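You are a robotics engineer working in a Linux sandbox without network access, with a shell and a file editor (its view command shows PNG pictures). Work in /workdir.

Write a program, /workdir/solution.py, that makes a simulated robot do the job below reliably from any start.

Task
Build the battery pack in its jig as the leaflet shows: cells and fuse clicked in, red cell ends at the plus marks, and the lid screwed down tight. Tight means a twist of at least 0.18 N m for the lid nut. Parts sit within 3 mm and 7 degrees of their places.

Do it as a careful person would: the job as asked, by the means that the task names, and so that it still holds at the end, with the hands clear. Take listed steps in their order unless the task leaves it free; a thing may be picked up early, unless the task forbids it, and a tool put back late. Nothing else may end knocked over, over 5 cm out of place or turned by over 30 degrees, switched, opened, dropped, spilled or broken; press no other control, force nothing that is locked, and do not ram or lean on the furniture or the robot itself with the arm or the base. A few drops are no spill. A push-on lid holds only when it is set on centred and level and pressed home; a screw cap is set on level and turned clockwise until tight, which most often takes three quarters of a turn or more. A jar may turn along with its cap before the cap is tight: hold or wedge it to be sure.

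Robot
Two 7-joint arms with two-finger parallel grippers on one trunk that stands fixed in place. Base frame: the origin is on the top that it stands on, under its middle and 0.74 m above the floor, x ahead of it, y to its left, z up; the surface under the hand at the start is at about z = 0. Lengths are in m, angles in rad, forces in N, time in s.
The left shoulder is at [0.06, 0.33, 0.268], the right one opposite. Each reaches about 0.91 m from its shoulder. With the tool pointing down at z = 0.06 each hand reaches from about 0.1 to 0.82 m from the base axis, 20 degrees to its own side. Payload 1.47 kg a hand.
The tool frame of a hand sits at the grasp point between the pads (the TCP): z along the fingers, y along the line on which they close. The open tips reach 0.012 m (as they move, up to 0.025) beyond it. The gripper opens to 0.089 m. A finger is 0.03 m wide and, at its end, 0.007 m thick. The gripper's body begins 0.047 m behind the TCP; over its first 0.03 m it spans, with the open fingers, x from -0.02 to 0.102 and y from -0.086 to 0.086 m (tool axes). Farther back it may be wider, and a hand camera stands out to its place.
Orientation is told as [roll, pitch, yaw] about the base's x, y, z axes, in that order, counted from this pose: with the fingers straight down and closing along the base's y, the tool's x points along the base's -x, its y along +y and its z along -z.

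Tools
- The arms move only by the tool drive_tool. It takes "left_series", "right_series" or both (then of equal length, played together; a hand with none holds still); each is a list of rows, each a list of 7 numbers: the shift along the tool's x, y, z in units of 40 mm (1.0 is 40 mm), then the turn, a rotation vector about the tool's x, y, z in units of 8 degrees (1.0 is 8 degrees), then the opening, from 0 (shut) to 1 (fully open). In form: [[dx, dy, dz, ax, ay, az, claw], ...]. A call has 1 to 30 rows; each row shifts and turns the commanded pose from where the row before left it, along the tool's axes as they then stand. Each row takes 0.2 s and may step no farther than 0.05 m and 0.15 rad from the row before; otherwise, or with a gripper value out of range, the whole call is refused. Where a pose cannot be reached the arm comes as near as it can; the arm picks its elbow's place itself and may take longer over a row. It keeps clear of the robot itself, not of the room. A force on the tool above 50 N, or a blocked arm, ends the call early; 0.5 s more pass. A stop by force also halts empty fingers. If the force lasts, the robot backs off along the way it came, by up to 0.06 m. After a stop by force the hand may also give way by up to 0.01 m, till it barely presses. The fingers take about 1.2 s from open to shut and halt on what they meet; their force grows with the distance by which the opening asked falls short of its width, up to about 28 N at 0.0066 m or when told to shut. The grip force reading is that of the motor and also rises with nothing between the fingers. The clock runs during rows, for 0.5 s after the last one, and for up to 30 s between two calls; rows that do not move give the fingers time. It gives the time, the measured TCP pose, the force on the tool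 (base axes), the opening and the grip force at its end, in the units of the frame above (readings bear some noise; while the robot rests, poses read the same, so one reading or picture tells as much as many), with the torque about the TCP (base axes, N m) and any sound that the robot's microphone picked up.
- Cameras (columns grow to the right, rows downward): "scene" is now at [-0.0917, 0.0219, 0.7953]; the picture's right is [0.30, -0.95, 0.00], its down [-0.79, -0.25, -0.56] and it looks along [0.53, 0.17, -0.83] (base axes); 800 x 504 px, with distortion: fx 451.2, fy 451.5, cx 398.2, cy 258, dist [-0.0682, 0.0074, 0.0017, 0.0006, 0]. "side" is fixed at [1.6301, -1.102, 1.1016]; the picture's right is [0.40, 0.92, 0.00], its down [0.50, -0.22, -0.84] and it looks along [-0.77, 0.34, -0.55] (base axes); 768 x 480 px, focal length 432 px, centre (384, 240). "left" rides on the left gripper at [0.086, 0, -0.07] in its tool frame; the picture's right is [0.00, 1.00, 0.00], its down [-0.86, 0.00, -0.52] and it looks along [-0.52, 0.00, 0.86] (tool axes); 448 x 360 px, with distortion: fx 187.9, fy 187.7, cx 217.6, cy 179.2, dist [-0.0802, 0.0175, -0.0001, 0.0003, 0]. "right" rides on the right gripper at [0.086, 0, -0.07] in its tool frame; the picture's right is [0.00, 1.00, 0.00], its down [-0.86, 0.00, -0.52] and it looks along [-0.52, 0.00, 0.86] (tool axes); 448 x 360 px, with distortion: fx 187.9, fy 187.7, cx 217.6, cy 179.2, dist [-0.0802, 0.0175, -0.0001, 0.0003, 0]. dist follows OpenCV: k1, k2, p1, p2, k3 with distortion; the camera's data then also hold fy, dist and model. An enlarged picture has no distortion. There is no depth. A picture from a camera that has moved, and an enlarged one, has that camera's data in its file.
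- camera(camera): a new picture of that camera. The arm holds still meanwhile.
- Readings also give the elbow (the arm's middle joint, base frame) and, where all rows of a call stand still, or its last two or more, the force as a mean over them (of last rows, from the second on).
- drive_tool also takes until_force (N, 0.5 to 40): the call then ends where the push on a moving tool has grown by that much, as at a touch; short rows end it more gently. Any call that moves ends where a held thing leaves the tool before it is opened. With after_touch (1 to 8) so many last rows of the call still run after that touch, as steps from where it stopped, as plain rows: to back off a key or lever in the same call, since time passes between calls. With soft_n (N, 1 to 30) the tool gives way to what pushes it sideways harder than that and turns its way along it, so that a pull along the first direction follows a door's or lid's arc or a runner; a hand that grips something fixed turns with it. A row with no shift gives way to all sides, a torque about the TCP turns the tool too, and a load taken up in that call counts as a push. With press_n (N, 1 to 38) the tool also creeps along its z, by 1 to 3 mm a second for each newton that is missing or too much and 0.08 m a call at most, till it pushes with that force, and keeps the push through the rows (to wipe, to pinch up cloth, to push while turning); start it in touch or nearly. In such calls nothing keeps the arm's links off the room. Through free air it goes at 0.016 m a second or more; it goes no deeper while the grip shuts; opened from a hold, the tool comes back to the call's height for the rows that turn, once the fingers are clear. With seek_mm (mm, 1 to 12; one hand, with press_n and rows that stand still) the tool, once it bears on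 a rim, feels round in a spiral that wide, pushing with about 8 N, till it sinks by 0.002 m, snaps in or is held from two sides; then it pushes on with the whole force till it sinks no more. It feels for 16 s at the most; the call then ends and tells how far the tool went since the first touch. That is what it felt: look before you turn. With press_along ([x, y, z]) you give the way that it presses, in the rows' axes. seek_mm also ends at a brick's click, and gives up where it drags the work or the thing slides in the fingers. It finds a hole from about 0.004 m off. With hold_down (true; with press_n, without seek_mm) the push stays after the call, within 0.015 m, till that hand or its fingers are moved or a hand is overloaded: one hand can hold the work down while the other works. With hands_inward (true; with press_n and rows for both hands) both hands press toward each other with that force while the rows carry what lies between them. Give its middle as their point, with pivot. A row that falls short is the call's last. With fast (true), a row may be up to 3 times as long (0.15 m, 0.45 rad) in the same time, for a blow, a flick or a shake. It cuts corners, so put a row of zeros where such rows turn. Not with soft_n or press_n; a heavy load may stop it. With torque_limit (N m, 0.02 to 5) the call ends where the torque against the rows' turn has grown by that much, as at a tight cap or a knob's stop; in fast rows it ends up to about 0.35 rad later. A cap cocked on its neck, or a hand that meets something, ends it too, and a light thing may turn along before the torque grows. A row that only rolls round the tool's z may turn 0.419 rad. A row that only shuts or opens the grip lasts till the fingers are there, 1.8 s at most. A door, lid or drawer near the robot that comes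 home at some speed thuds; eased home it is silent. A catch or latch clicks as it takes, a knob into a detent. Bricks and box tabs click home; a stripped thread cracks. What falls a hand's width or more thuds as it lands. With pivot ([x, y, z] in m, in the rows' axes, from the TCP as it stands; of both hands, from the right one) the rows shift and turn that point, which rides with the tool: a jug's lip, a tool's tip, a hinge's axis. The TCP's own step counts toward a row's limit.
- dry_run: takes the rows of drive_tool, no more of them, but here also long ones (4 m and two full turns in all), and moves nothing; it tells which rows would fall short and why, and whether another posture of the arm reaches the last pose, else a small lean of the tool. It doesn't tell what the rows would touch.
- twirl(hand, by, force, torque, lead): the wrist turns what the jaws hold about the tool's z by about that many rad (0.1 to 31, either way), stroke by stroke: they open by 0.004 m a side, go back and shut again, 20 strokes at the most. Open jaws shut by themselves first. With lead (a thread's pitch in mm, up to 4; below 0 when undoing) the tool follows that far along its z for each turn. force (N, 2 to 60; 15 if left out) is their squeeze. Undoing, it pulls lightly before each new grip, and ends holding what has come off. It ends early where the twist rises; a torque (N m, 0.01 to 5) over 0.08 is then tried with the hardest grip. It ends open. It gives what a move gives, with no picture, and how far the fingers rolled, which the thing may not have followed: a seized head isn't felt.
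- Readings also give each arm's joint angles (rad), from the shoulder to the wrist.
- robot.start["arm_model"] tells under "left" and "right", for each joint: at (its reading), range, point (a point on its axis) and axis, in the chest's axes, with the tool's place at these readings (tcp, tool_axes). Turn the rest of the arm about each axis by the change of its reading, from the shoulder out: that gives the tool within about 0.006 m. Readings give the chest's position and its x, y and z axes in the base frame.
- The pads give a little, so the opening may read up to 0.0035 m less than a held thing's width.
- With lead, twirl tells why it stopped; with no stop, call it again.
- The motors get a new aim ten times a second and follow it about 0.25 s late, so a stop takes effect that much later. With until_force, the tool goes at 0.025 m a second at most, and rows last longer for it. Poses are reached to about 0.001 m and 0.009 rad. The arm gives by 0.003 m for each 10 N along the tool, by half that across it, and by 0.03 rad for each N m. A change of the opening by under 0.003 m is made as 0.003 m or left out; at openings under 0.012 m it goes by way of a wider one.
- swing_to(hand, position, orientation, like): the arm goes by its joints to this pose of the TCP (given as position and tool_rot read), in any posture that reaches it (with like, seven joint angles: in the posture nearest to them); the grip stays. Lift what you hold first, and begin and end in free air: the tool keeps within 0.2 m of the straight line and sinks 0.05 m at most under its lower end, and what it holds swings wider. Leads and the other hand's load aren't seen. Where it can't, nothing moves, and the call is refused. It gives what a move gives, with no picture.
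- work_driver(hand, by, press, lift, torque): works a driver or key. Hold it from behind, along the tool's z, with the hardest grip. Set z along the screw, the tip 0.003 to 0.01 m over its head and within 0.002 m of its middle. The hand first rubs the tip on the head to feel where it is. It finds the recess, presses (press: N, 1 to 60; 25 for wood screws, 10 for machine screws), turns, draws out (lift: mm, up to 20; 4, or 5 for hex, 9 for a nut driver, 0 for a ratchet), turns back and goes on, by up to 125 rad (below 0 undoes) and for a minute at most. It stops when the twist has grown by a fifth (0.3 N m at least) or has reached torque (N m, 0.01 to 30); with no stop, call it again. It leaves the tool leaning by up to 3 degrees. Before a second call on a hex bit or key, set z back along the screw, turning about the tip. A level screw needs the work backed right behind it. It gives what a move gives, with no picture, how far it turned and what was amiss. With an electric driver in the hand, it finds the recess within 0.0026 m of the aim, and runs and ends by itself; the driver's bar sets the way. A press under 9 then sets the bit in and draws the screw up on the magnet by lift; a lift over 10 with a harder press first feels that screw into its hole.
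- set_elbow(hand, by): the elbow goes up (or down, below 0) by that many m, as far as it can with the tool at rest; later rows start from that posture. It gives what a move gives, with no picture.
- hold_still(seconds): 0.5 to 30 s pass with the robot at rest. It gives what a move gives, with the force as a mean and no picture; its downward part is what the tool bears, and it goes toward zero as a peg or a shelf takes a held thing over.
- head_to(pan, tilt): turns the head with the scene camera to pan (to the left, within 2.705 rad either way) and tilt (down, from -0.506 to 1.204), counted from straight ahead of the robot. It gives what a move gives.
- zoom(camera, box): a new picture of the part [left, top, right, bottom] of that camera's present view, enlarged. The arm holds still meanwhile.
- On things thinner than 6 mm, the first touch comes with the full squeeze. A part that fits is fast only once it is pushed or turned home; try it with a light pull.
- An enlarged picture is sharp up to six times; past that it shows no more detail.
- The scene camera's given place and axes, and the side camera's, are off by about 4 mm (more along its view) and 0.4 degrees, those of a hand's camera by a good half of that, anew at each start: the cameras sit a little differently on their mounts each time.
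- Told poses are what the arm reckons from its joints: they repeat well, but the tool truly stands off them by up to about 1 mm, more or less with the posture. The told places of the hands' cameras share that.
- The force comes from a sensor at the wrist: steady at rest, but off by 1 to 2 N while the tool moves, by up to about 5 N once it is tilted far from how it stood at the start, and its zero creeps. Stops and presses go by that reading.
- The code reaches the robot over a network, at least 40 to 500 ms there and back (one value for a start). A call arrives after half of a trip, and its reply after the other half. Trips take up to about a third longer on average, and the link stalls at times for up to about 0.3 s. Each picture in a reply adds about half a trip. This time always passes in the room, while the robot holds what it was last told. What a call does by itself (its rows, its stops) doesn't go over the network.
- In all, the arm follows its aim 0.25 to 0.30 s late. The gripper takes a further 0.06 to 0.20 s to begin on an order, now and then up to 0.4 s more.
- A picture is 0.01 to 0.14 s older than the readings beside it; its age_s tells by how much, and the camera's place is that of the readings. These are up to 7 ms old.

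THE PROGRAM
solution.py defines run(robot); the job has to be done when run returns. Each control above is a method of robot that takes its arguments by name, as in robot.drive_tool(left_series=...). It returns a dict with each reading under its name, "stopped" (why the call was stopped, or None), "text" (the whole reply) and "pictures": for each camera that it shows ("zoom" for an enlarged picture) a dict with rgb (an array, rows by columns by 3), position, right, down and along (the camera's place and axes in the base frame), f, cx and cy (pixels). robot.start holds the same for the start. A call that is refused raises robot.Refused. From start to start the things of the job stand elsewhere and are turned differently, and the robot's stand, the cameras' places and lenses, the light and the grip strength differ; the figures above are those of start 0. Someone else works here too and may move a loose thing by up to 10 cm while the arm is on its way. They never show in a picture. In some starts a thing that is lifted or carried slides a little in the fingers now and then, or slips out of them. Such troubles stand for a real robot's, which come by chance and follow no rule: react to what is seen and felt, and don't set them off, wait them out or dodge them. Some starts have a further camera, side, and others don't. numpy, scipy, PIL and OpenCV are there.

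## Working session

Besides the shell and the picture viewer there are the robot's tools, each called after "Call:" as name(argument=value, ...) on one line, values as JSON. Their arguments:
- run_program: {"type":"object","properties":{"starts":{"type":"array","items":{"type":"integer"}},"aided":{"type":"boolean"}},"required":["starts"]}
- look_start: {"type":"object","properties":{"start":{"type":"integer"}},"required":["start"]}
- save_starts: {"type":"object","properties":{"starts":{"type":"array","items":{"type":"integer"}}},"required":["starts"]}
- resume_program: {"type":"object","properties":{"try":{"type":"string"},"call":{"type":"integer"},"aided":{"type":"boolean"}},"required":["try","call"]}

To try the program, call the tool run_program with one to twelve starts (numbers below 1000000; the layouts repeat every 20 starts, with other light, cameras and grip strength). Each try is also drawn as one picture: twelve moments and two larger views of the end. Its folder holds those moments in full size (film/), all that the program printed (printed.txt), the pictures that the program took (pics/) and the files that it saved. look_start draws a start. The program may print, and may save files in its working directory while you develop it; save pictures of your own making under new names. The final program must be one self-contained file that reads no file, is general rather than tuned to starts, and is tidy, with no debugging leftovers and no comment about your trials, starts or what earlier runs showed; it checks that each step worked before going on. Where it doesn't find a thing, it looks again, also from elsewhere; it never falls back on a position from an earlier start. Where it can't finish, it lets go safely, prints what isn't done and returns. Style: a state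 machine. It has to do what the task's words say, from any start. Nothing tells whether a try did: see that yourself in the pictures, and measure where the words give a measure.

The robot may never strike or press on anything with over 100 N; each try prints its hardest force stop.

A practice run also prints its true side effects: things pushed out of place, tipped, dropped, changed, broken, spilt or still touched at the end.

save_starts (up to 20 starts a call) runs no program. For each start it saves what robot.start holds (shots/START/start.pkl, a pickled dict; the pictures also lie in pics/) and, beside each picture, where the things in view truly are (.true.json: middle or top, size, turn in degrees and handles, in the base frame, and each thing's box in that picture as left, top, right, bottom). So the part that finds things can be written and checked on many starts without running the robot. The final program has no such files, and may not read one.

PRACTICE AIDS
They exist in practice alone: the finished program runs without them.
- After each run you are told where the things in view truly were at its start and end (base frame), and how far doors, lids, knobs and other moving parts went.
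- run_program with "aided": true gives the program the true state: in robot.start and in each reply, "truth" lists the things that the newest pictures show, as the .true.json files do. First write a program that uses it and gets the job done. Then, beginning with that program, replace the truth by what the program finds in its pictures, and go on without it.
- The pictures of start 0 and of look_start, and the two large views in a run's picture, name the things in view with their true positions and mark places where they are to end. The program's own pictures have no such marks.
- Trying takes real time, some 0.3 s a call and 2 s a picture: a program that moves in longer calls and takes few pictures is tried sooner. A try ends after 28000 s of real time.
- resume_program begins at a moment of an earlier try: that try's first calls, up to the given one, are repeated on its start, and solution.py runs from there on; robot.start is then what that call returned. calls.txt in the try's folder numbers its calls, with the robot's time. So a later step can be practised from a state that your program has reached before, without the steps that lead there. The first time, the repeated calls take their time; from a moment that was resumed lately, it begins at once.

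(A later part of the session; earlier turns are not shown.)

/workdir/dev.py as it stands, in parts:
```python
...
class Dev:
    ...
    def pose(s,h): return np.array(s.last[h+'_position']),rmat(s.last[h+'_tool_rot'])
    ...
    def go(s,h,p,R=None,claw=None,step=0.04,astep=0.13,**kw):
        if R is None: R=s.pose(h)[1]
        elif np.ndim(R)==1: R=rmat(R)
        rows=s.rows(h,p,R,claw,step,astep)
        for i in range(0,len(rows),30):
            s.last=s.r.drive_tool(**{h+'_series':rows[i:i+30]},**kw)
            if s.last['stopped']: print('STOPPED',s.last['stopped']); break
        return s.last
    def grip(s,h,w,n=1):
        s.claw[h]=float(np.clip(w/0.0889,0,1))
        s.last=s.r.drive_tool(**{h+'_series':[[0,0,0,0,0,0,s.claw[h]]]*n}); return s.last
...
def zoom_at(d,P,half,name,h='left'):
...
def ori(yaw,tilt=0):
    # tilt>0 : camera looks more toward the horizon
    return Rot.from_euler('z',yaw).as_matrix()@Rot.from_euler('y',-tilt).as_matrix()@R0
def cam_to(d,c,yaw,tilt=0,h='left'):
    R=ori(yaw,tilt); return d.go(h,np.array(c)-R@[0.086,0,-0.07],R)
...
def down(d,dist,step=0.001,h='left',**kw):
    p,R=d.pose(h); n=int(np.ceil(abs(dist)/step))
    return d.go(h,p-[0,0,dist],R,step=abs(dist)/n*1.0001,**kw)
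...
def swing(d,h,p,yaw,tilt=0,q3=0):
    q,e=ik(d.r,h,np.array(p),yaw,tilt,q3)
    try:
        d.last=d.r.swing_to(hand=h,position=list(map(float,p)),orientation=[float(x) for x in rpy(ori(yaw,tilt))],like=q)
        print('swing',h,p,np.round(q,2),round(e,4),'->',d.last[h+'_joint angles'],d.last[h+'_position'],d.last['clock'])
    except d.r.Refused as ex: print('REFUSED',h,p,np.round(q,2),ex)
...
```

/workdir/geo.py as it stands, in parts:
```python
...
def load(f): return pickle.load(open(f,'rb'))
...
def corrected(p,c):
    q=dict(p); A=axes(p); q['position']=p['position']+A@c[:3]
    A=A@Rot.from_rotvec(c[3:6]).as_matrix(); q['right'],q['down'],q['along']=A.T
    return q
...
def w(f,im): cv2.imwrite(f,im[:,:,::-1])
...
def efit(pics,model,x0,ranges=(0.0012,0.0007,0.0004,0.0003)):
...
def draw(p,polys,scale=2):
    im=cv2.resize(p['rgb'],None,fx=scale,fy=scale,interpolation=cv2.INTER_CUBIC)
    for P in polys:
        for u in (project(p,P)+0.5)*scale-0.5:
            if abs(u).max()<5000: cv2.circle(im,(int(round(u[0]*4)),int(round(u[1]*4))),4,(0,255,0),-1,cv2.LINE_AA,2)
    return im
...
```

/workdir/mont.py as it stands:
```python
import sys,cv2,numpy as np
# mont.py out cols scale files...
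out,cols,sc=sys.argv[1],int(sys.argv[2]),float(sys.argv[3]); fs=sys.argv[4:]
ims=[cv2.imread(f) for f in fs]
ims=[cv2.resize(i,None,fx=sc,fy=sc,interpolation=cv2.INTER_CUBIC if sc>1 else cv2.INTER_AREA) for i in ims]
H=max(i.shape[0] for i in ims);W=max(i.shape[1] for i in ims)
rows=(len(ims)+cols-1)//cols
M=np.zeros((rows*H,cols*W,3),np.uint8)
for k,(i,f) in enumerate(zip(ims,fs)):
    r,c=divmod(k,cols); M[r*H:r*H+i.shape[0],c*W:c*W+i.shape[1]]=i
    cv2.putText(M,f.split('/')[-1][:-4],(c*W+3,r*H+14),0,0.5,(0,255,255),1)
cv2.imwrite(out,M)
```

Call:
run_program(starts=[0])

```text
start 0: the program ran to its end; ended at 37 s after 52 calls; force stops 0; side effects: none; picture: runs/008_start0/film.png
truly, at the start (base frame, m): protection board middle [0.232, 0.105, 0.023], turned 180.0 degrees; output module middle [0.213, 0.185, 0.019], turned -180.0 degrees; battery case lid middle [0.487, 0.3, 0.031], turned -180.0 degrees; pack cell middle [0.747, 0.334, 0.017], turned -90.0 degrees; pack cell middle [0.747, 0.297, 0.017], turned 90.0 degrees; pack cell middle [0.747, 0.26, 0.017], turned 90.0 degrees; pack cell middle [0.747, 0.223, 0.017], turned -90.0 degrees; pack cell middle [0.747, 0.186, 0.017], turned 90.0 degrees; pack cell middle [0.747, 0.149, 0.017], turned -90.0 degrees; pack cell middle [0.747, 0.112, 0.017], turned -90.0 degrees; pack cell middle [0.747, 0.075, 0.017], turned 90.0 degrees; pack fuse middle [0.167, 0.105, 0.02], turned -180.0 degrees; lid nut middle [0.242, 0.33, 0.016], turned -180.0 degrees; lid nut middle [0.18, 0.33, 0.016], turned -180.0 degrees; lid nut middle [0.242, 0.265, 0.016], turned -180.0 degrees; lid nut middle [0.18, 0.265, 0.016], turned -180.0 degrees
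truly, at the end (base frame, m): protection board middle [0.232, 0.105, 0.023], turned 180.0 degrees; output module middle [0.213, 0.185, 0.019], turned -180.0 degrees; battery case lid middle [0.487, 0.3, 0.031], turned -180.0 degrees; pack cell middle [0.747, 0.334, 0.017], turned -90.0 degrees; pack cell middle [0.747, 0.297, 0.017], turned 90.0 degrees; pack cell middle [0.747, 0.26, 0.017], turned 90.0 degrees; pack cell middle [0.747, 0.223, 0.017], turned -90.0 degrees; pack cell middle [0.747, 0.186, 0.017], turned 90.0 degrees; pack cell middle [0.747, 0.149, 0.017], turned -90.0 degrees; pack cell middle [0.747, 0.112, 0.017], turned -90.0 degrees; pack cell middle [0.747, 0.075, 0.017], turned 90.0 degrees; pack fuse middle [0.167, 0.105, 0.02], turned -180.0 degrees; lid nut middle [0.242, 0.33, 0.016], turned -180.0 degrees; lid nut middle [0.18, 0.33, 0.016], turned -180.0 degrees; lid nut middle [0.242, 0.265, 0.016], turned -180.0 degrees; lid nut middle [0.18, 0.265, 0.016], turned -180.0 degrees
 (row 1: meet other arm; short by 0.139 m and 0.855 rad; NO)
DRY right [0.18, 0.33, 0.036] -2.4 0 right short: row 1, 2 (row 1: meet other arm; short by 0.143 m and 0.506 rad; NO; tilt [0.384, 0.349, 0.0] )
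DRY right [0.18, 0.265, 0.036] -1.57 0 right short: row 1, 2 (row 1: meet other arm; short by 0.079 m and 0.0 rad; NO; tilt [0.0, 0.262, 0.0] )
DRY right [0.18, 0.265, 0.036] -3.14 0 right short: row 1, 2 (row 1: meet other arm; short by 0.071 m and 0.593 rad; NO; tilt [0.0, 0.262, 0.0] )
DRY right [0.18, 0.265, 0.036] -0.1 0 right short: row 1, 2 (row 1: meet other arm; short by 0.124 m and 0.96 rad; NO; tilt [0.209, 0.175, 0.0] )
DRY right [0.18, 0.265, 0.036] -2.4 0 right short: row 1, 2 (row 1: meet other arm; short by 0.077 m and 0.332 rad; NO; tilt [0.192, 0.175, 0.0] )
swing left [0.06, 0.72, 0.25] [-1.57 -0.28  0.    2.27  0.    1.15  0.  ] 0.0 -> [-1.515, -0.278, -0.049, 2.264, -0.014, 1.157, 0.012] [0.0613, 0.7206, 0.2496] 30.6
swing right [0.26, 0.15, 0.25] [ 1.18  0.15  0.    1.79  0.    1.2  -0.39] 0.0 -> [1.175, 0.154, 0.002, 1.792, 0.0, 1.194, -0.393] [0.26, 0.1502, 0.2497] 31.6
DRY right [0.18, 0.33, 0.036] -1.57 0 right short: row 1, 2 (row 1: meet other arm; short by 0.122 m and 0.0 rad; NO)
DRY right [0.18, 0.33, 0.036] -3.14 0 right short: row 1, 2 (row 1: meet other arm; short by 0.129 m and 0.855 rad; NO; tilt [0.367, 0.367, 0.0] )
DRY right [0.18, 0.33, 0.036] -0.1 0 right short: row 1, 2 (row 1: meet other arm; short by 0.183 m and 1.134 rad; NO)
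DRY right [0.18, 0.33, 0.036] -2.4 0 right short: row 1, 2 (row 1: meet other arm; short by 0.129 m and 0.454 rad; NO; tilt [0.384, 0.349, 0.0] )
DRY right [0.18, 0.265, 0.036] -1.57 0 right short: row 1, 2 (row 1: meet other arm; short by 0.075 m and 0.0 rad; NO; tilt [0.0, 0.262, 0.0] )
DRY right [0.18, 0.265, 0.036] -3.14 0 right short: row 1, 2 (row 1: meet other arm; short by 0.065 m and 0.541 rad; NO; tilt [0.262, 0.0, 0.0] )
DRY right [0.18, 0.265, 0.036] -0.1 0 right short: row 1, 2 (row 1: meet other arm; short by 0.138 m and 1.065 rad; NO; tilt [0.209, 0.175, 0.0] )
DRY right [0.18, 0.265, 0.036] -2.4 0 right short: row 1, 2 (row 1: meet other arm; short by 0.075 m and 0.332 rad; NO; tilt [0.192, 0.175, 0.0] )
DRY right [0.301, 0.184, 0.06] -1.57 0 every row is in reach
DRY right [0.301, 0.116, 0.06] -1.57 0 every row is in reach
DRY right [0.653, 0.116, 0.06] -1.57 0 right short: row 1, 2 (row 1: the arm is stretched; short by 0.039 m and 0.0 rad; NO; tilt [0.524, 0.0, 0.0] )
```

```bash
cd /workdir; R=$(ls -d runs/* | tail -1); cut -c1-230 $R/printed.txt | head -26; cd $R/out;  python3 /workdir/mont.py /workdir/tmp/b.png 3 0.7 n0.png n1.png n2.png n3.png s0.35.png s0.06.png
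```

```text
swing right [0.4, -0.3, 0.38] [ 0.09 -0.44  0.    2.03  0.    1.55  0.09] 0.0 -> [0.077, -0.443, 0.009, 2.032, 0.003, 1.555, 0.087] [0.3996, -0.3002, 0.3794] 3.7
swing left [0.33, 0.3, 0.15] [ 0.11 -0.61  0.    2.82  0.    0.93  0.11] 0.0 -> [0.093, -0.616, 0.023, 2.822, 0.01, 0.934, 0.106] [0.3302, 0.2997, 0.1502] 7.5
DRY left [0.18, 0.33, 0.036] -3.14 0 left short: row 1, 2 (row 1: meet robot's body; short by 0.006 m and 0.0 rad; NO; tilt [-0.192, 0.192, 0.0] )
DRY left [0.18, 0.33, 0.036] -3.14 0.2 every row is in reach
DRY left [0.18, 0.33, 0.036] -3.74 0 left short: row 2 (row 2: joint 2, 4 at its end ; short by 0.084 m and 0.0 rad; NO; tilt [-0.209, 0.157, 0.0] )
DRY left [0.18, 0.33, 0.036] -3.74 0.2 left short: row 2 (row 2: joint 2, 4 at its end ; short by 0.01 m and 0.0 rad; another posture of the arm reaches the last pose)
DRY left [0.18, 0.33, 0.036] -2.54 0 left short: row 2 (row 2: joint 2, 4 at its end ; short by 0.083 m and 0.0 rad; NO; tilt [0.209, 0.14, 0.0] )
DRY left [0.18, 0.33, 0.036] -2.54 0.2 left short: row 2 (row 2: joint 2, 4 at its end ; short by 0.011 m and 0.0 rad; another posture of the arm reaches the last pose)
DRY left [0.18, 0.265, 0.036] -3.14 0 left short: row 2 (row 2: joint 2, 4 at its end ; short by 0.068 m and 0.0 rad; another posture of the arm reaches the last pose)
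DRY left [0.18, 0.265, 0.036] -3.14 0.2 every row is in reach
DRY left [0.18, 0.265, 0.036] -3.74 0 left short: row 2 (row 2: joint 2, 4 at its end ; short by 0.068 m and 0.0 rad; another posture of the arm reaches the last pose)
DRY left [0.18, 0.265, 0.036] -3.74 0.2 every row is in reach
DRY left [0.18, 0.265, 0.036] -2.54 0 left short: row 2 (row 2: joint 2, 4 at its end ; short by 0.068 m and 0.0 rad; NO; tilt [0.209, 0.14, 0.0] )
DRY left [0.18, 0.265, 0.036] -2.54 0.2 left short: row 2 (row 2: joint 2, 4 at its end ; short by 0.018 m and 0.0 rad; another posture of the arm reaches the last pose)
DRY left [0.242, 0.33, 0.036] -3.14 0 every row is in reach
DRY left [0.242, 0.33, 0.036] -3.14 0.2 every row is in reach
DRY left [0.242, 0.33, 0.036] -3.74 0 every row is in reach
DRY left [0.242, 0.33, 0.036] -3.74 0.2 every row is in reach
DRY left [0.242, 0.33, 0.036] -2.54 0 every row is in reach
DRY left [0.242, 0.33, 0.036] -2.54 0.2 every row is in reach
swing left [0.35, 0.62, 0.25] [-0.79 -0.21  0.    2.2   0.    1.15  0.79] 0.0 -> [-0.756, -0.213, -0.026, 2.203, -0.003, 1.152, 0.789] [0.3507, 0.619, 0.2501] 19.4
swing right [0.26, 0.15, 0.25] [ 1.18  0.15  0.    1.79  0.    1.2  -0.39] 0.0 -> [1.175, 0.152, 0.0, 1.792, 0.0, 1.194, -0.396] [0.2609, 0.1496, 0.2499] 22.4
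DRY right [0.18, 0.33, 0.036] -1.57 0 right short: row 1, 2 (row 1: meet other arm; short by 0.13 m and 0.0 rad; NO)
DRY right [0.18, 0.33, 0.036] -3.14 0 right short: row 1, 2 (row 1: meet other arm; short by 0.1 m and 0.663 rad; NO; tilt [0.192, 0.192, 0.0] )
DRY right [0.18, 0.33, 0.036] -0.1 0 right short: row 1, 2 (row 1: meet other arm; short by 0.139 m and 0.855 rad; NO)
DRY right [0.18, 0.33, 0.036] -2.4 0 right short: row 1, 2 (row 1: meet other arm; short by 0.143 m and 0.506 rad; NO; tilt [0.384, 0.349, 0.0] )
```

View /workdir/tmp/b.png

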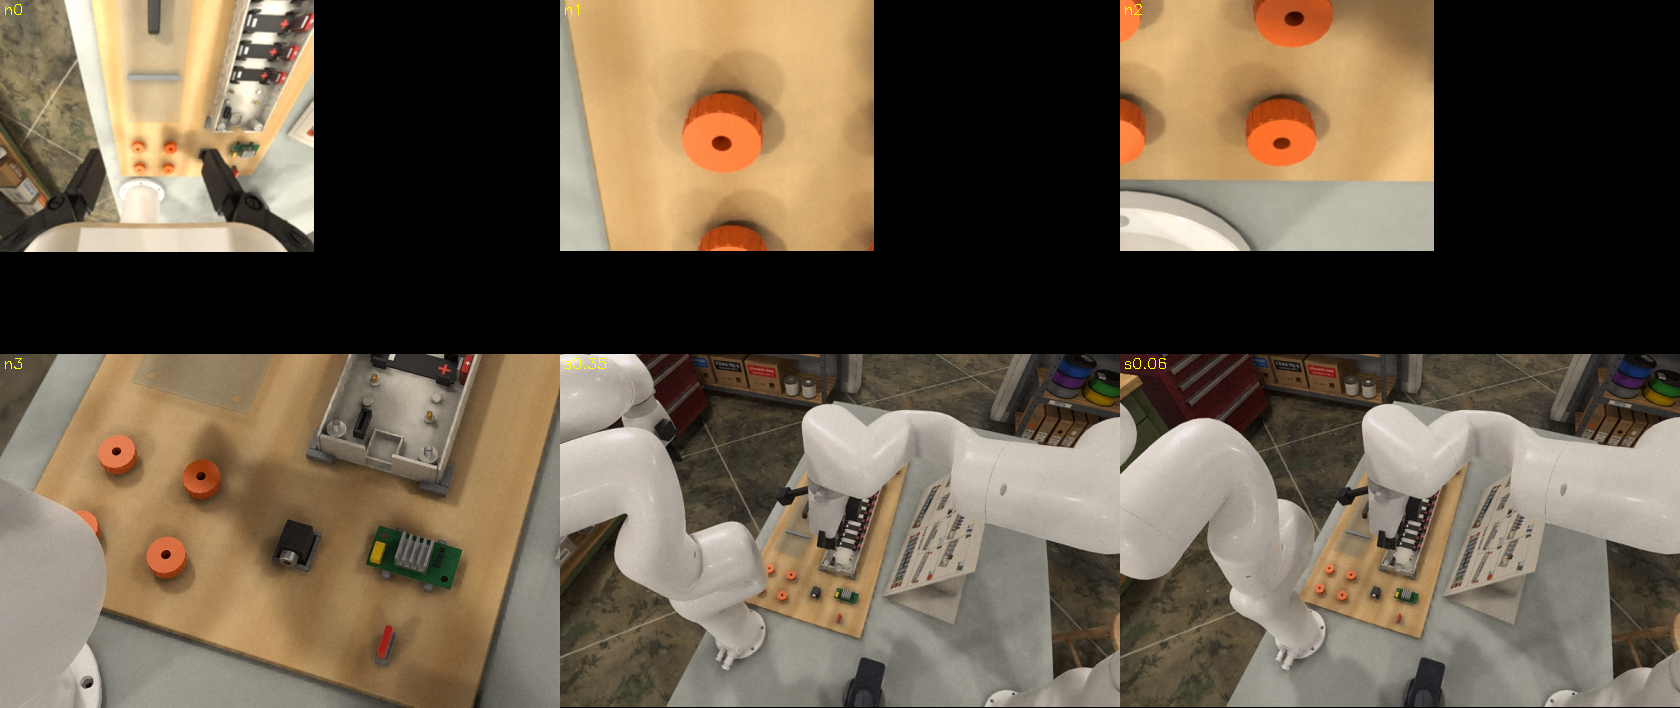

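```bash
cd /workdir; cat > solution.py <<'EOF'
import sys,os,time
sys.path.insert(0,'/workdir')
from dev import *
def run(robot):
    d=Dev(robot); L='left'; pi=np.pi
    d.swing('right',[0.40,-0.30,0.38],pi)
    d.swing(L,[0.33,0.20,0.15],-pi)
    k=0
    B=('board',[0.232,0.105,0.022],0.04);F=('fuse',[0.167,0.105,0.022],0.02);M=('mod',[0.213,0.185,0.02],0.025);N=('nut',[0.242,0.265,0.016],0.02);H=('holder',[0.318,0.165,0.018],0.025)
    def view(c,yaw,tilt,pts):
        nonlocal k
        d.cam_to(c,yaw,tilt); d.grip('left',0.0889,2)
        for n,P,hf in pts: d.zoom_at(P,hf,f'{n}_{k:02d}')
        k+=1
    view([0.33,0.12,0.14],-pi,0,[B,F,M,H])
    view([0.28,0.19,0.14],-pi,0,[B,F,M,N])
    view([0.40,0.19,0.15],-pi,0,[M,N,H])
    view([0.22,0.20,0.14],-pi/2,0,[B,F,M])
    view([0.30,0.26,0.14],-pi/2,0,[M,N,H,B])
    view([0.30,0.16,0.16],-pi,0,[])
    view([0.21,0.05,0.14],-1.5*pi,0,[B,F,M,N])
    view([0.31,0.09,0.15],-1.5*pi,0,[B,M,H])
    Hd=('handle',[0.487,0.3,0.035],0.075);E1=('lidA',[0.32,0.30,0.018],0.06);E2=('lidB',[0.655,0.30,0.018],0.06);C=('cell',[0.747,0.297,0.017],0.045)
    view([0.40,0.26,0.18],-1.5*pi,0,[Hd,E1])
    view([0.40,0.30,0.18],-pi,0,[E1])
    view([0.58,0.30,0.18],-pi,0,[Hd,E1])
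    view([0.73,0.30,0.18],-pi,0,[Hd,E2,C])
    view([0.80,0.28,0.15],-pi,0,[E2,C])
    view([0.68,0.38,0.16],-pi/2,0,[E2,C])
    view([0.49,0.42,0.15],-pi/2,0.2,[Hd])
    view([0.36,0.38,0.16],-pi/2,0,[Hd,E1])
EOF
```

```text
(no output)
```

Call:
run_program(starts=[0])

```text
start 0: the program ran to its end; ended at 81 s after 74 calls; force stops 0; side effects: none; picture: runs/009_start0/film.png
truly, at the start (base frame, m): protection board middle [0.232, 0.105, 0.023], turned 180.0 degrees; output module middle [0.213, 0.185, 0.019], turned -180.0 degrees; battery case lid middle [0.487, 0.3, 0.031], turned -180.0 degrees; pack cell middle [0.747, 0.334, 0.017], turned -90.0 degrees; pack cell middle [0.747, 0.297, 0.017], turned 90.0 degrees; pack cell middle [0.747, 0.26, 0.017], turned 90.0 degrees; pack cell middle [0.747, 0.223, 0.017], turned -90.0 degrees; pack cell middle [0.747, 0.186, 0.017], turned 90.0 degrees; pack cell middle [0.747, 0.149, 0.017], turned -90.0 degrees; pack cell middle [0.747, 0.112, 0.017], turned -90.0 degrees; pack cell middle [0.747, 0.075, 0.017], turned 90.0 degrees; pack fuse middle [0.167, 0.105, 0.02], turned -180.0 degrees; lid nut middle [0.242, 0.33, 0.016], turned -180.0 degrees; lid nut middle [0.18, 0.33, 0.016], turned -180.0 degrees; lid nut middle [0.242, 0.265, 0.016], turned -180.0 degrees; lid nut middle [0.18, 0.265, 0.016], turned -180.0 degrees
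truly, at the end (base frame, m): protection board middle [0.232, 0.105, 0.023], turned 180.0 degrees; output module middle [0.213, 0.185, 0.019], turned -180.0 degrees; battery case lid middle [0.487, 0.3, 0.031], turned -180.0 degrees; pack cell middle [0.747, 0.334, 0.017], turned -90.0 degrees; pack cell middle [0.747, 0.297, 0.017], turned 90.0 degrees; pack cell middle [0.747, 0.26, 0.017], turned 90.0 degrees; pack cell middle [0.747, 0.223, 0.017], turned -90.0 degrees; pack cell middle [0.747, 0.186, 0.017], turned 90.0 degrees; pack cell middle [0.747, 0.149, 0.017], turned -90.0 degrees; pack cell middle [0.747, 0.112, 0.017], turned -90.0 degrees; pack cell middle [0.747, 0.075, 0.017], turned 90.0 degrees; pack fuse middle [0.167, 0.105, 0.02], turned -180.0 degrees; lid nut middle [0.242, 0.33, 0.016], turned -180.0 degrees; lid nut middle [0.18, 0.33, 0.016], turned -180.0 degrees; lid nut middle [0.242, 0.265, 0.016], turned -180.0 degrees; lid nut middle [0.18, 0.265, 0.016], turned -180.0 degrees
swing right [0.4, -0.3, 0.38] [ 0.09 -0.44  0.    2.03  0.    1.55  0.09] 0.0 -> [0.077, -0.443, 0.009, 2.032, 0.003, 1.555, 0.087] [0.3996, -0.3002, 0.3794] 3.7
swing left [0.33, 0.2, 0.15] [ 0.45 -0.49  0.    2.74  0.    0.89  0.45] 0.0 -> [0.431, -0.487, 0.019, 2.735, 0.009, 0.897, 0.443] [0.3301, 0.1998, 0.1502] 7.1
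```

```bash
cd /workdir; R=$(ls -d runs/* | tail -1); cd $R/out; ls *.png | tr '\n' ' ';  python3 /workdir/mont.py /workdir/tmp/b.png 5 0.75 board*.png fuse*.png mod_0[0346].png handle*.png lid*.png
```

```text
board_00.png board_01.png board_03.png board_04.png board_06.png board_07.png cell_11.png cell_12.png cell_13.png fuse_00.png fuse_01.png fuse_03.png fuse_06.png handle_08.png handle_10.png handle_11.png handle_14.png handle_15.png holder_00.png holder_02.png holder_04.png holder_07.png lidA_08.png lidA_09.png lidA_10.png lidA_15.png lidB_11.png lidB_12.png lidB_13.png mod_00.png mod_01.png mod_02.png mod_03.png mod_04.png mod_06.png mod_07.png nut_01.png nut_02.png nut_04.png nut_06.png 
```

View /workdir/tmp/b.png

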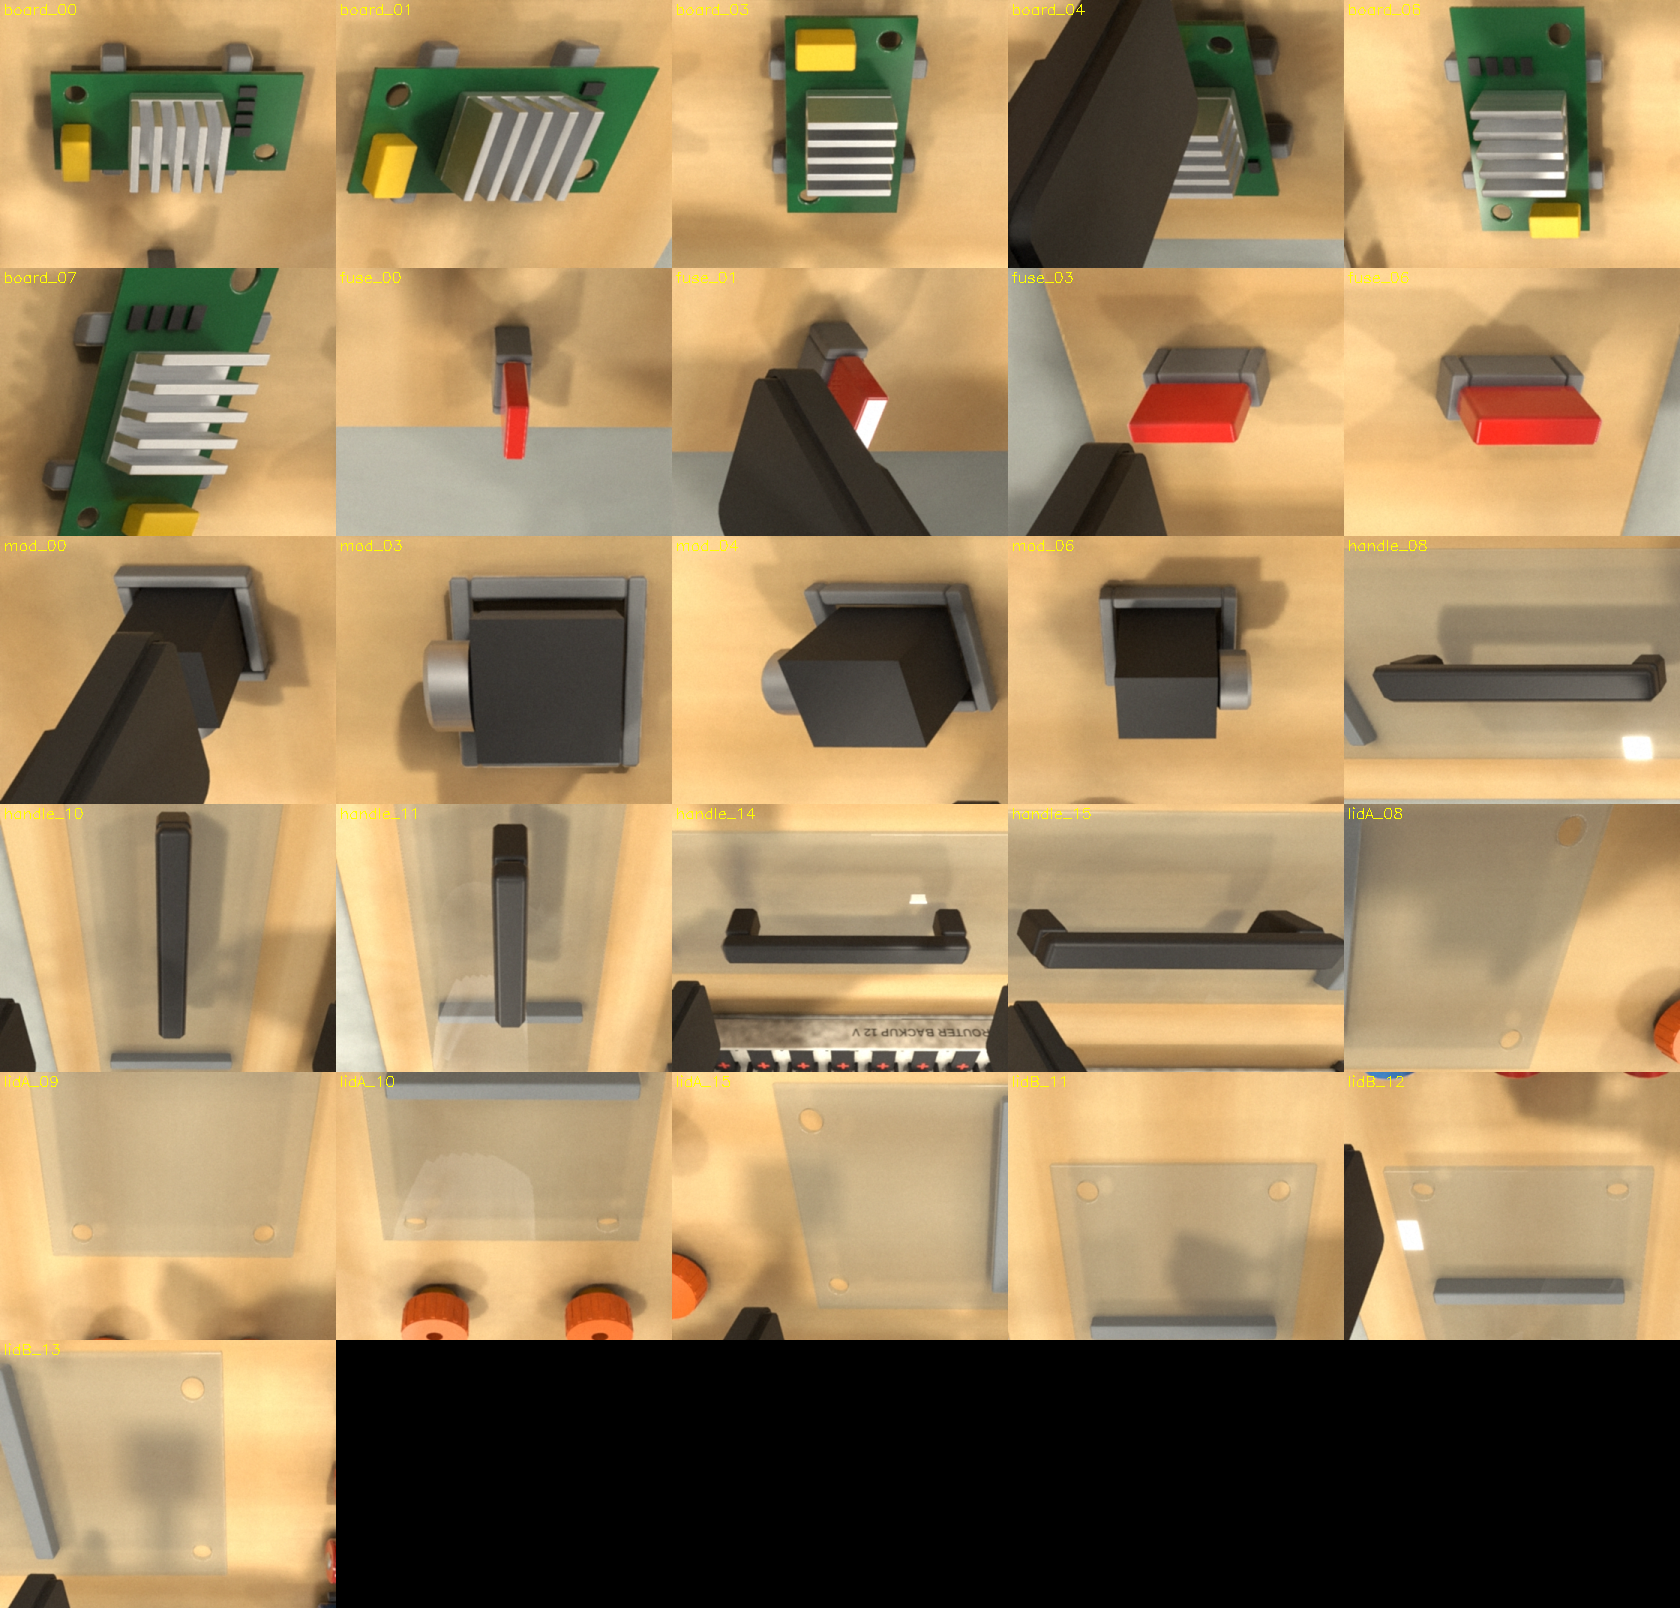

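```bash
cd /workdir; cat > t4.py <<'EOF'
from geo import *
np.set_printoptions(suppress=True,linewidth=150)
c=np.load('tmp/c0.npy')
ps={f.split('/')[-1][:-4]:corrected(load(f),c) for f in sorted(glob.glob('runs/009_start0/out/*.pkl'))}
def V(k,ex=()): return [p for n,p in ps.items() if n.startswith(k) and n not in ex]
B=V('board',('board_04',));F=V('fuse',('fuse_01',));Mo=V('mod',('mod_00',))
M=dict(pcb=(rect,B,[.2323,.1053,.0175,.030,.060]),hole1=(circ,B,[.2413,.1293,.0175,.0027]),hole2=(circ,B,[.2233,.0813,.0175,.0027]),
sink=(rect,B,[.2323,.1053,.031,.020,.020]),yel=(rect,B,[.2263,.1273,.024,.013,.007]),
fuse=(rect,F,[.1673,.1053,.031,.019,.005]),mod=(rect,Mo,[.2173,.1853,.030,.020,.018]),nut=(circ,V('nut'),[.2423,.2653,.024,.013]),nuthole=(circ,V('nut'),[.2423,.2653,.024,.003]),
holder=(rect,V('holder'),[.320,.1723,.020,.022,.008]),slot=(rect,V('holder'),[.320,.1723,.020,.0155,.0025]),
handle=(rect,V('handle'),[.4873,.3003,.046,.108,.012]),lid=(rect,V('lid')+V('handle'),[.4873,.3003,.019,.372,.092]),
lh1=(circ,V('lidA'),[.3113,.3343,.018,.0037]),lh2=(circ,V('lidA'),[.3113,.2663,.018,.0037]),lh3=(circ,V('lidB'),[.6633,.3343,.018,.0037]),lh4=(circ,V('lidB'),[.6633,.2663,.018,.0037]))
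polys=[]
for n,(m,W,x0) in M.items():
    x,e,k=efit(W,m,x0,(0.0016,0.001,0.0006,0.0004,0.0003)); print(n,np.round(x*1000,2),round(e,2),k); polys.append(m(x)[0])
w('tmp/a.png',np.vstack([np.hstack([draw(ps[n],polys,1.2)[:425] for n in r]) for r in(('board_00','board_03','board_07'),('fuse_00','fuse_03','mod_04'),('holder_00','holder_04','nut_04'),('handle_14','handle_10','lidA_09'))]))
EOF
python3 t4.py
```

```text
pcb [232.19 105.26  17.54  30.03  60.67] 0.1 135
hole1 [241.2  129.11  17.69   2.57] 0.1 157
hole2 [223.07  81.27  16.89   2.45] 0.12 142
sink [232.05 104.24  31.15  19.88  20.02] 0.07 156
yel [226.17 129.13  24.95  12.81   6.67] 0.06 148
fuse [167.21 105.33  30.25  18.08   4.25] 0.06 96
mod [217.11 185.09  30.12  20.04  18.05] 0.07 192
nut [242.31 265.18  23.91  13.03] 0.12 122
nuthole [242.21 265.21  23.99   3.27] 0.1 124
holder [320.27 171.98  19.98  21.47   7.4 ] 0.05 105
slot [320.24 172.12  19.87  16.08   2.76] 0.05 122
handle [487.02 300.25  45.67 107.06  11.9 ] 0.14 148
lid [487.64 300.21  19.85 372.37  92.14] 0.08 116
lh1 [311.02 334.12  17.79   3.26] 0.16 125
lh2 [311.27 266.05  19.87   3.89] 0.08 128
lh3 [663.4  334.43  18.77   3.36] 0.13 92
lh4 [663.26 266.36  18.74   3.17] 0.11 84
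```

View /workdir/tmp/a.png

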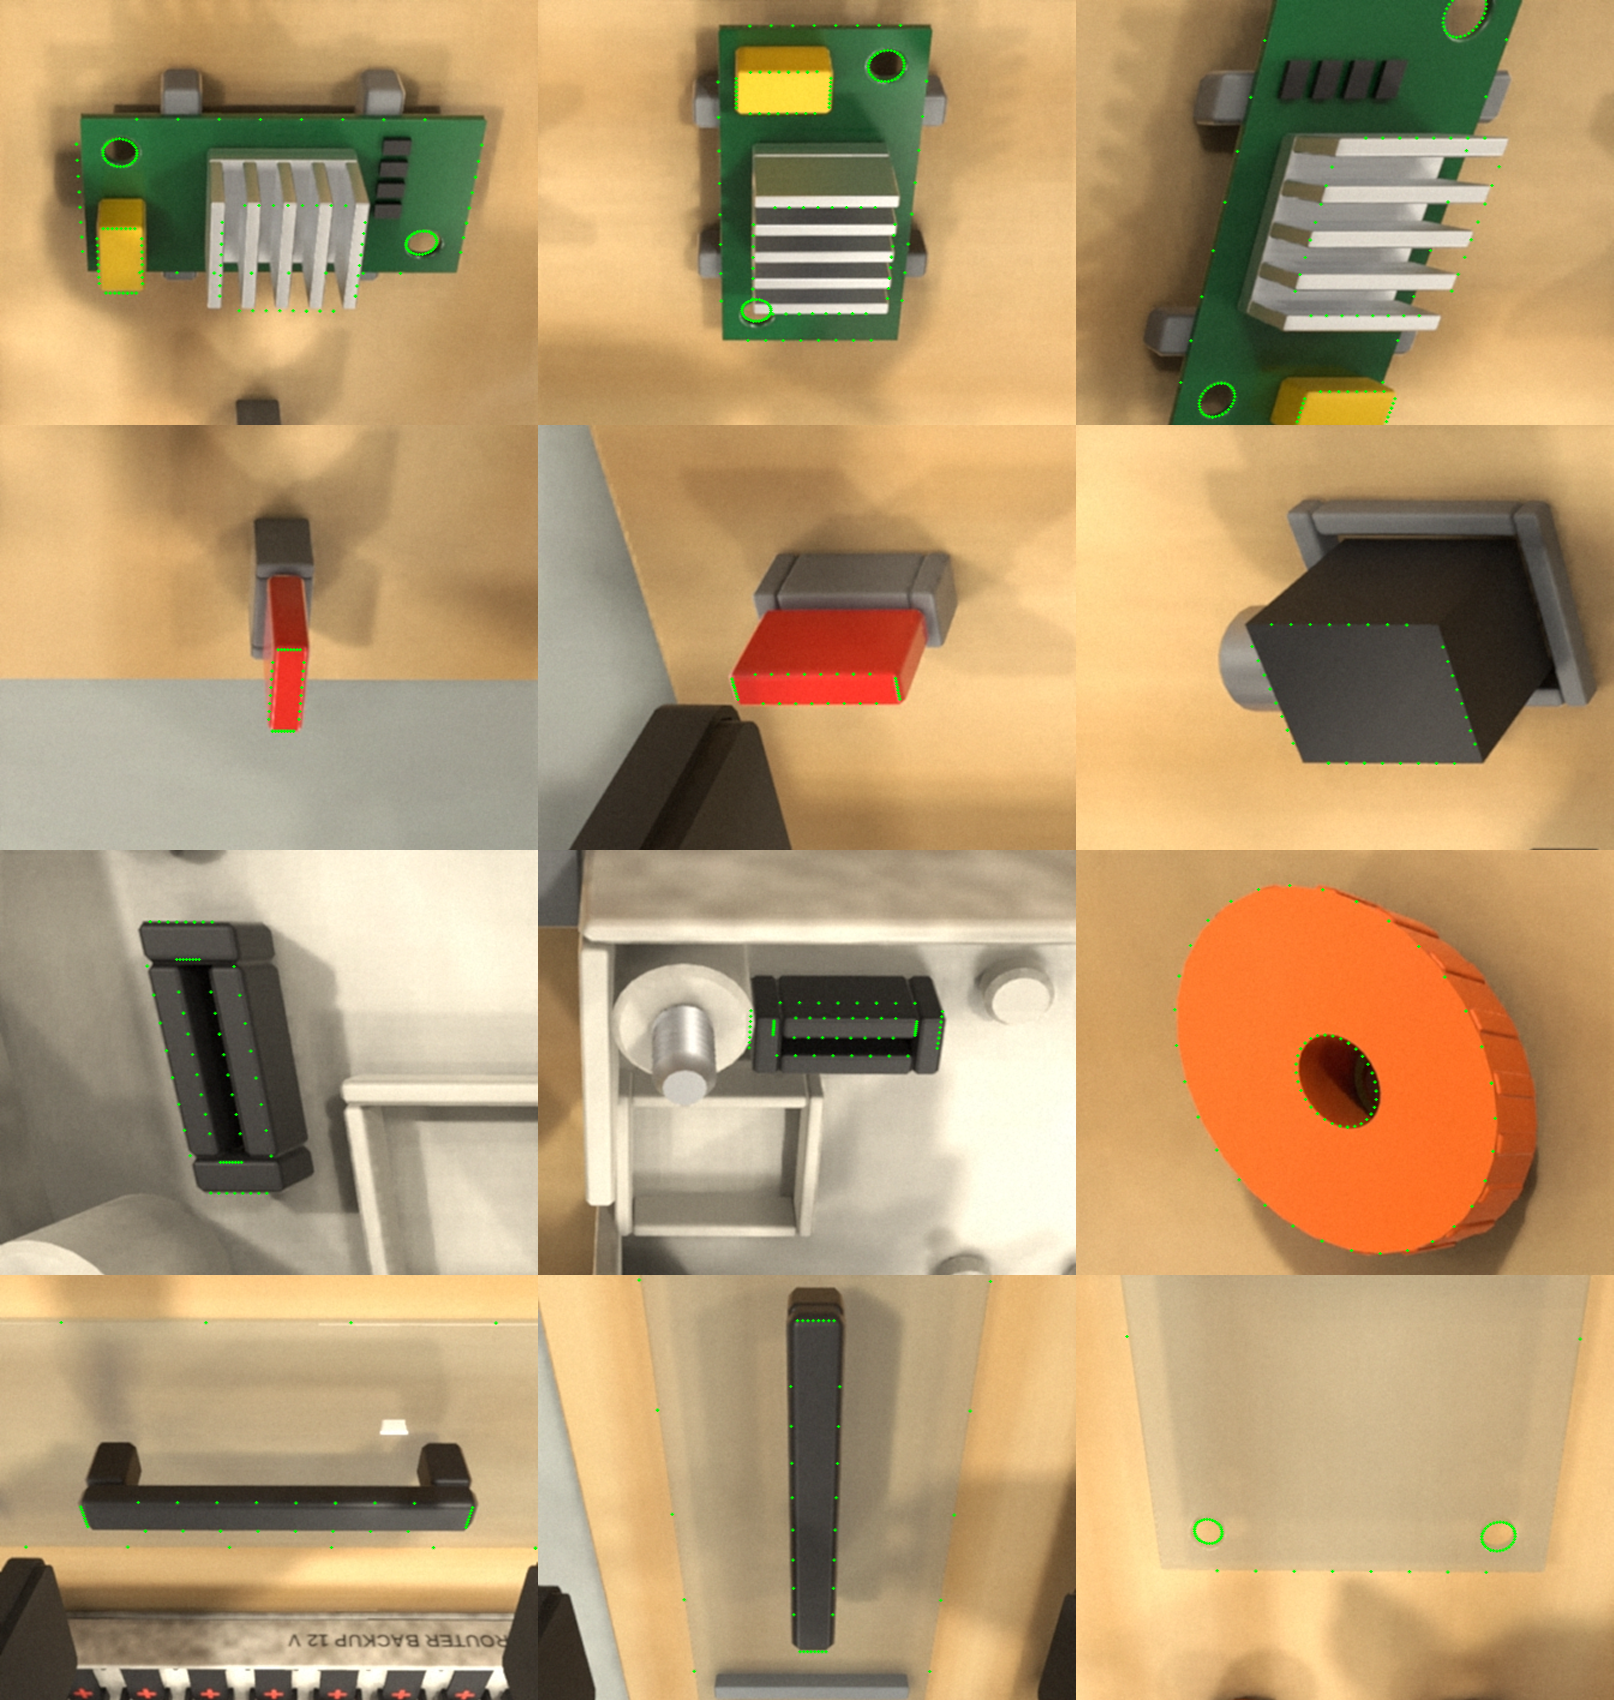

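```bash
cd /workdir; cat > mech.py <<'EOF'
import sys,os,time
sys.path.insert(0,'/workdir')
from dev import *
L='left'; pi=np.pi
C=np.array([0.4773,0.1503,0.0083]); TIP=0.025
def V(*a): return np.array(a)*1e-3
def brief(d,tag,P=None):
    l=d.last; p,R=d.pose(L); t=p+R[:,2]*TIP
    print(tag,np.round(((t-C) if P is None else (t-P))*1000,1),'F',l['left_force'],'Tz',l['left_torque'][2],'w',l['left_width'],l['left_grasp_force'],(l['stopped'] or '')[:60],[x[:150] for x in l['text'].split('\n') if not x.startswith(('left','right','chest','clock','head','stopped'))] or '')
def tip_to(d,P,R,**kw): return d.go(L,np.array(P)-R[:,2]*TIP,R,**kw)
def pick(d,P,R,w,name):
    tip_to(d,P+V(0,0,60),R,claw=w/0.0889); tip_to(d,P+V(0,0,20),R); tip_to(d,P+V(0,0,12),R); tip_to(d,P+V(0,0,6),R);tip_to(d,P,R,step=0.003); brief(d,name+' at',P)
    d.grip(L,0); brief(d,'  shut',P); p,Rm=d.pose(L); t=p+Rm[:,2]*TIP
    d.down(-0.015,0.004); d.down(-0.055,0.02); brief(d,'  up',P)
    return t-P
def put(d,P,R,w,name,above,fmax=12,verbose=True):
    tip_to(d,P+V(0,0,60),R); tip_to(d,P+V(0,0,above+9),R); tip_to(d,P+V(0,0,above+4),R); tip_to(d,P+V(0,0,above),R); brief(d,name+' over',P)
    if verbose: d.zoom_at(P+V(0,0,above),0.045,name+'_a')
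    for i in range(20):
        d.down(0.002 if verbose else 0.004)
        stop=d.last['left_force'][2]>fmax or ('heard' in d.last['text'] and not verbose)
        if verbose or stop: brief(d,'  dn',P)
        if stop: break
    if verbose: d.zoom_at(P,0.045,name+'_b')
    d.down(-0.003)
    d.grip(L,d.last['left_width']+w); brief(d,'  open',P); d.down(-0.02,0.005); d.down(-0.04,0.02)
    if verbose: d.zoom_at(P,0.045,name+'_c')
def cells(d):
    for k,s in enumerate('+--+-++-'):
        P=V(747.3,75.3+37*k,17.3-6)
        e=pick(d,P,ori(-pi,-0.15),0.025,f'cell{k}')
        put(d,C+V(138-33*k,0,14.7-6),ori(-pi/2 if s=='+' else -1.5*pi,-0.15),0.0032,f'cell{k}',20,25,False)
        tip_to(d,V(620,200,110),ori(-pi,-0.15))
EOF
cat > solution.py <<'EOF'
import sys
sys.path.insert(0,'/workdir')
from mech import *
def run(robot):
    d=Dev(robot)
    d.swing('right',[0.40,-0.30,0.38],pi)
    d.swing(L,[0.6,0.20,0.15],-pi)
    cells(d)
    R=ori(-pi)
    pick(d,V(232.2,105.3,30.5-7),R,0.030,'board')
    put(d,C+V(-128,0,23.7-7),R,0.004,'board',10)
    pick(d,V(167.3+4.5,105.3,29.7-5.2),R,0.014,'fuse')
    put(d,C+V(-157+4.5,22,23.5-5.2),R,0.004,'fuse',11,24)
    pick(d,V(217.1+6,185.2,29.4-6),R,0.026,'mod')
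    put(d,C+V(-171+6,0,24-6),R,0.0032,'mod',11)
    pick(d,V(487.3,300.3,46.2-12),R,0.03,'lid')
    put(d,C+V(0,0,56.5-12),R,0.015,'lid',14)
EOF
```

```text
(no output)
```

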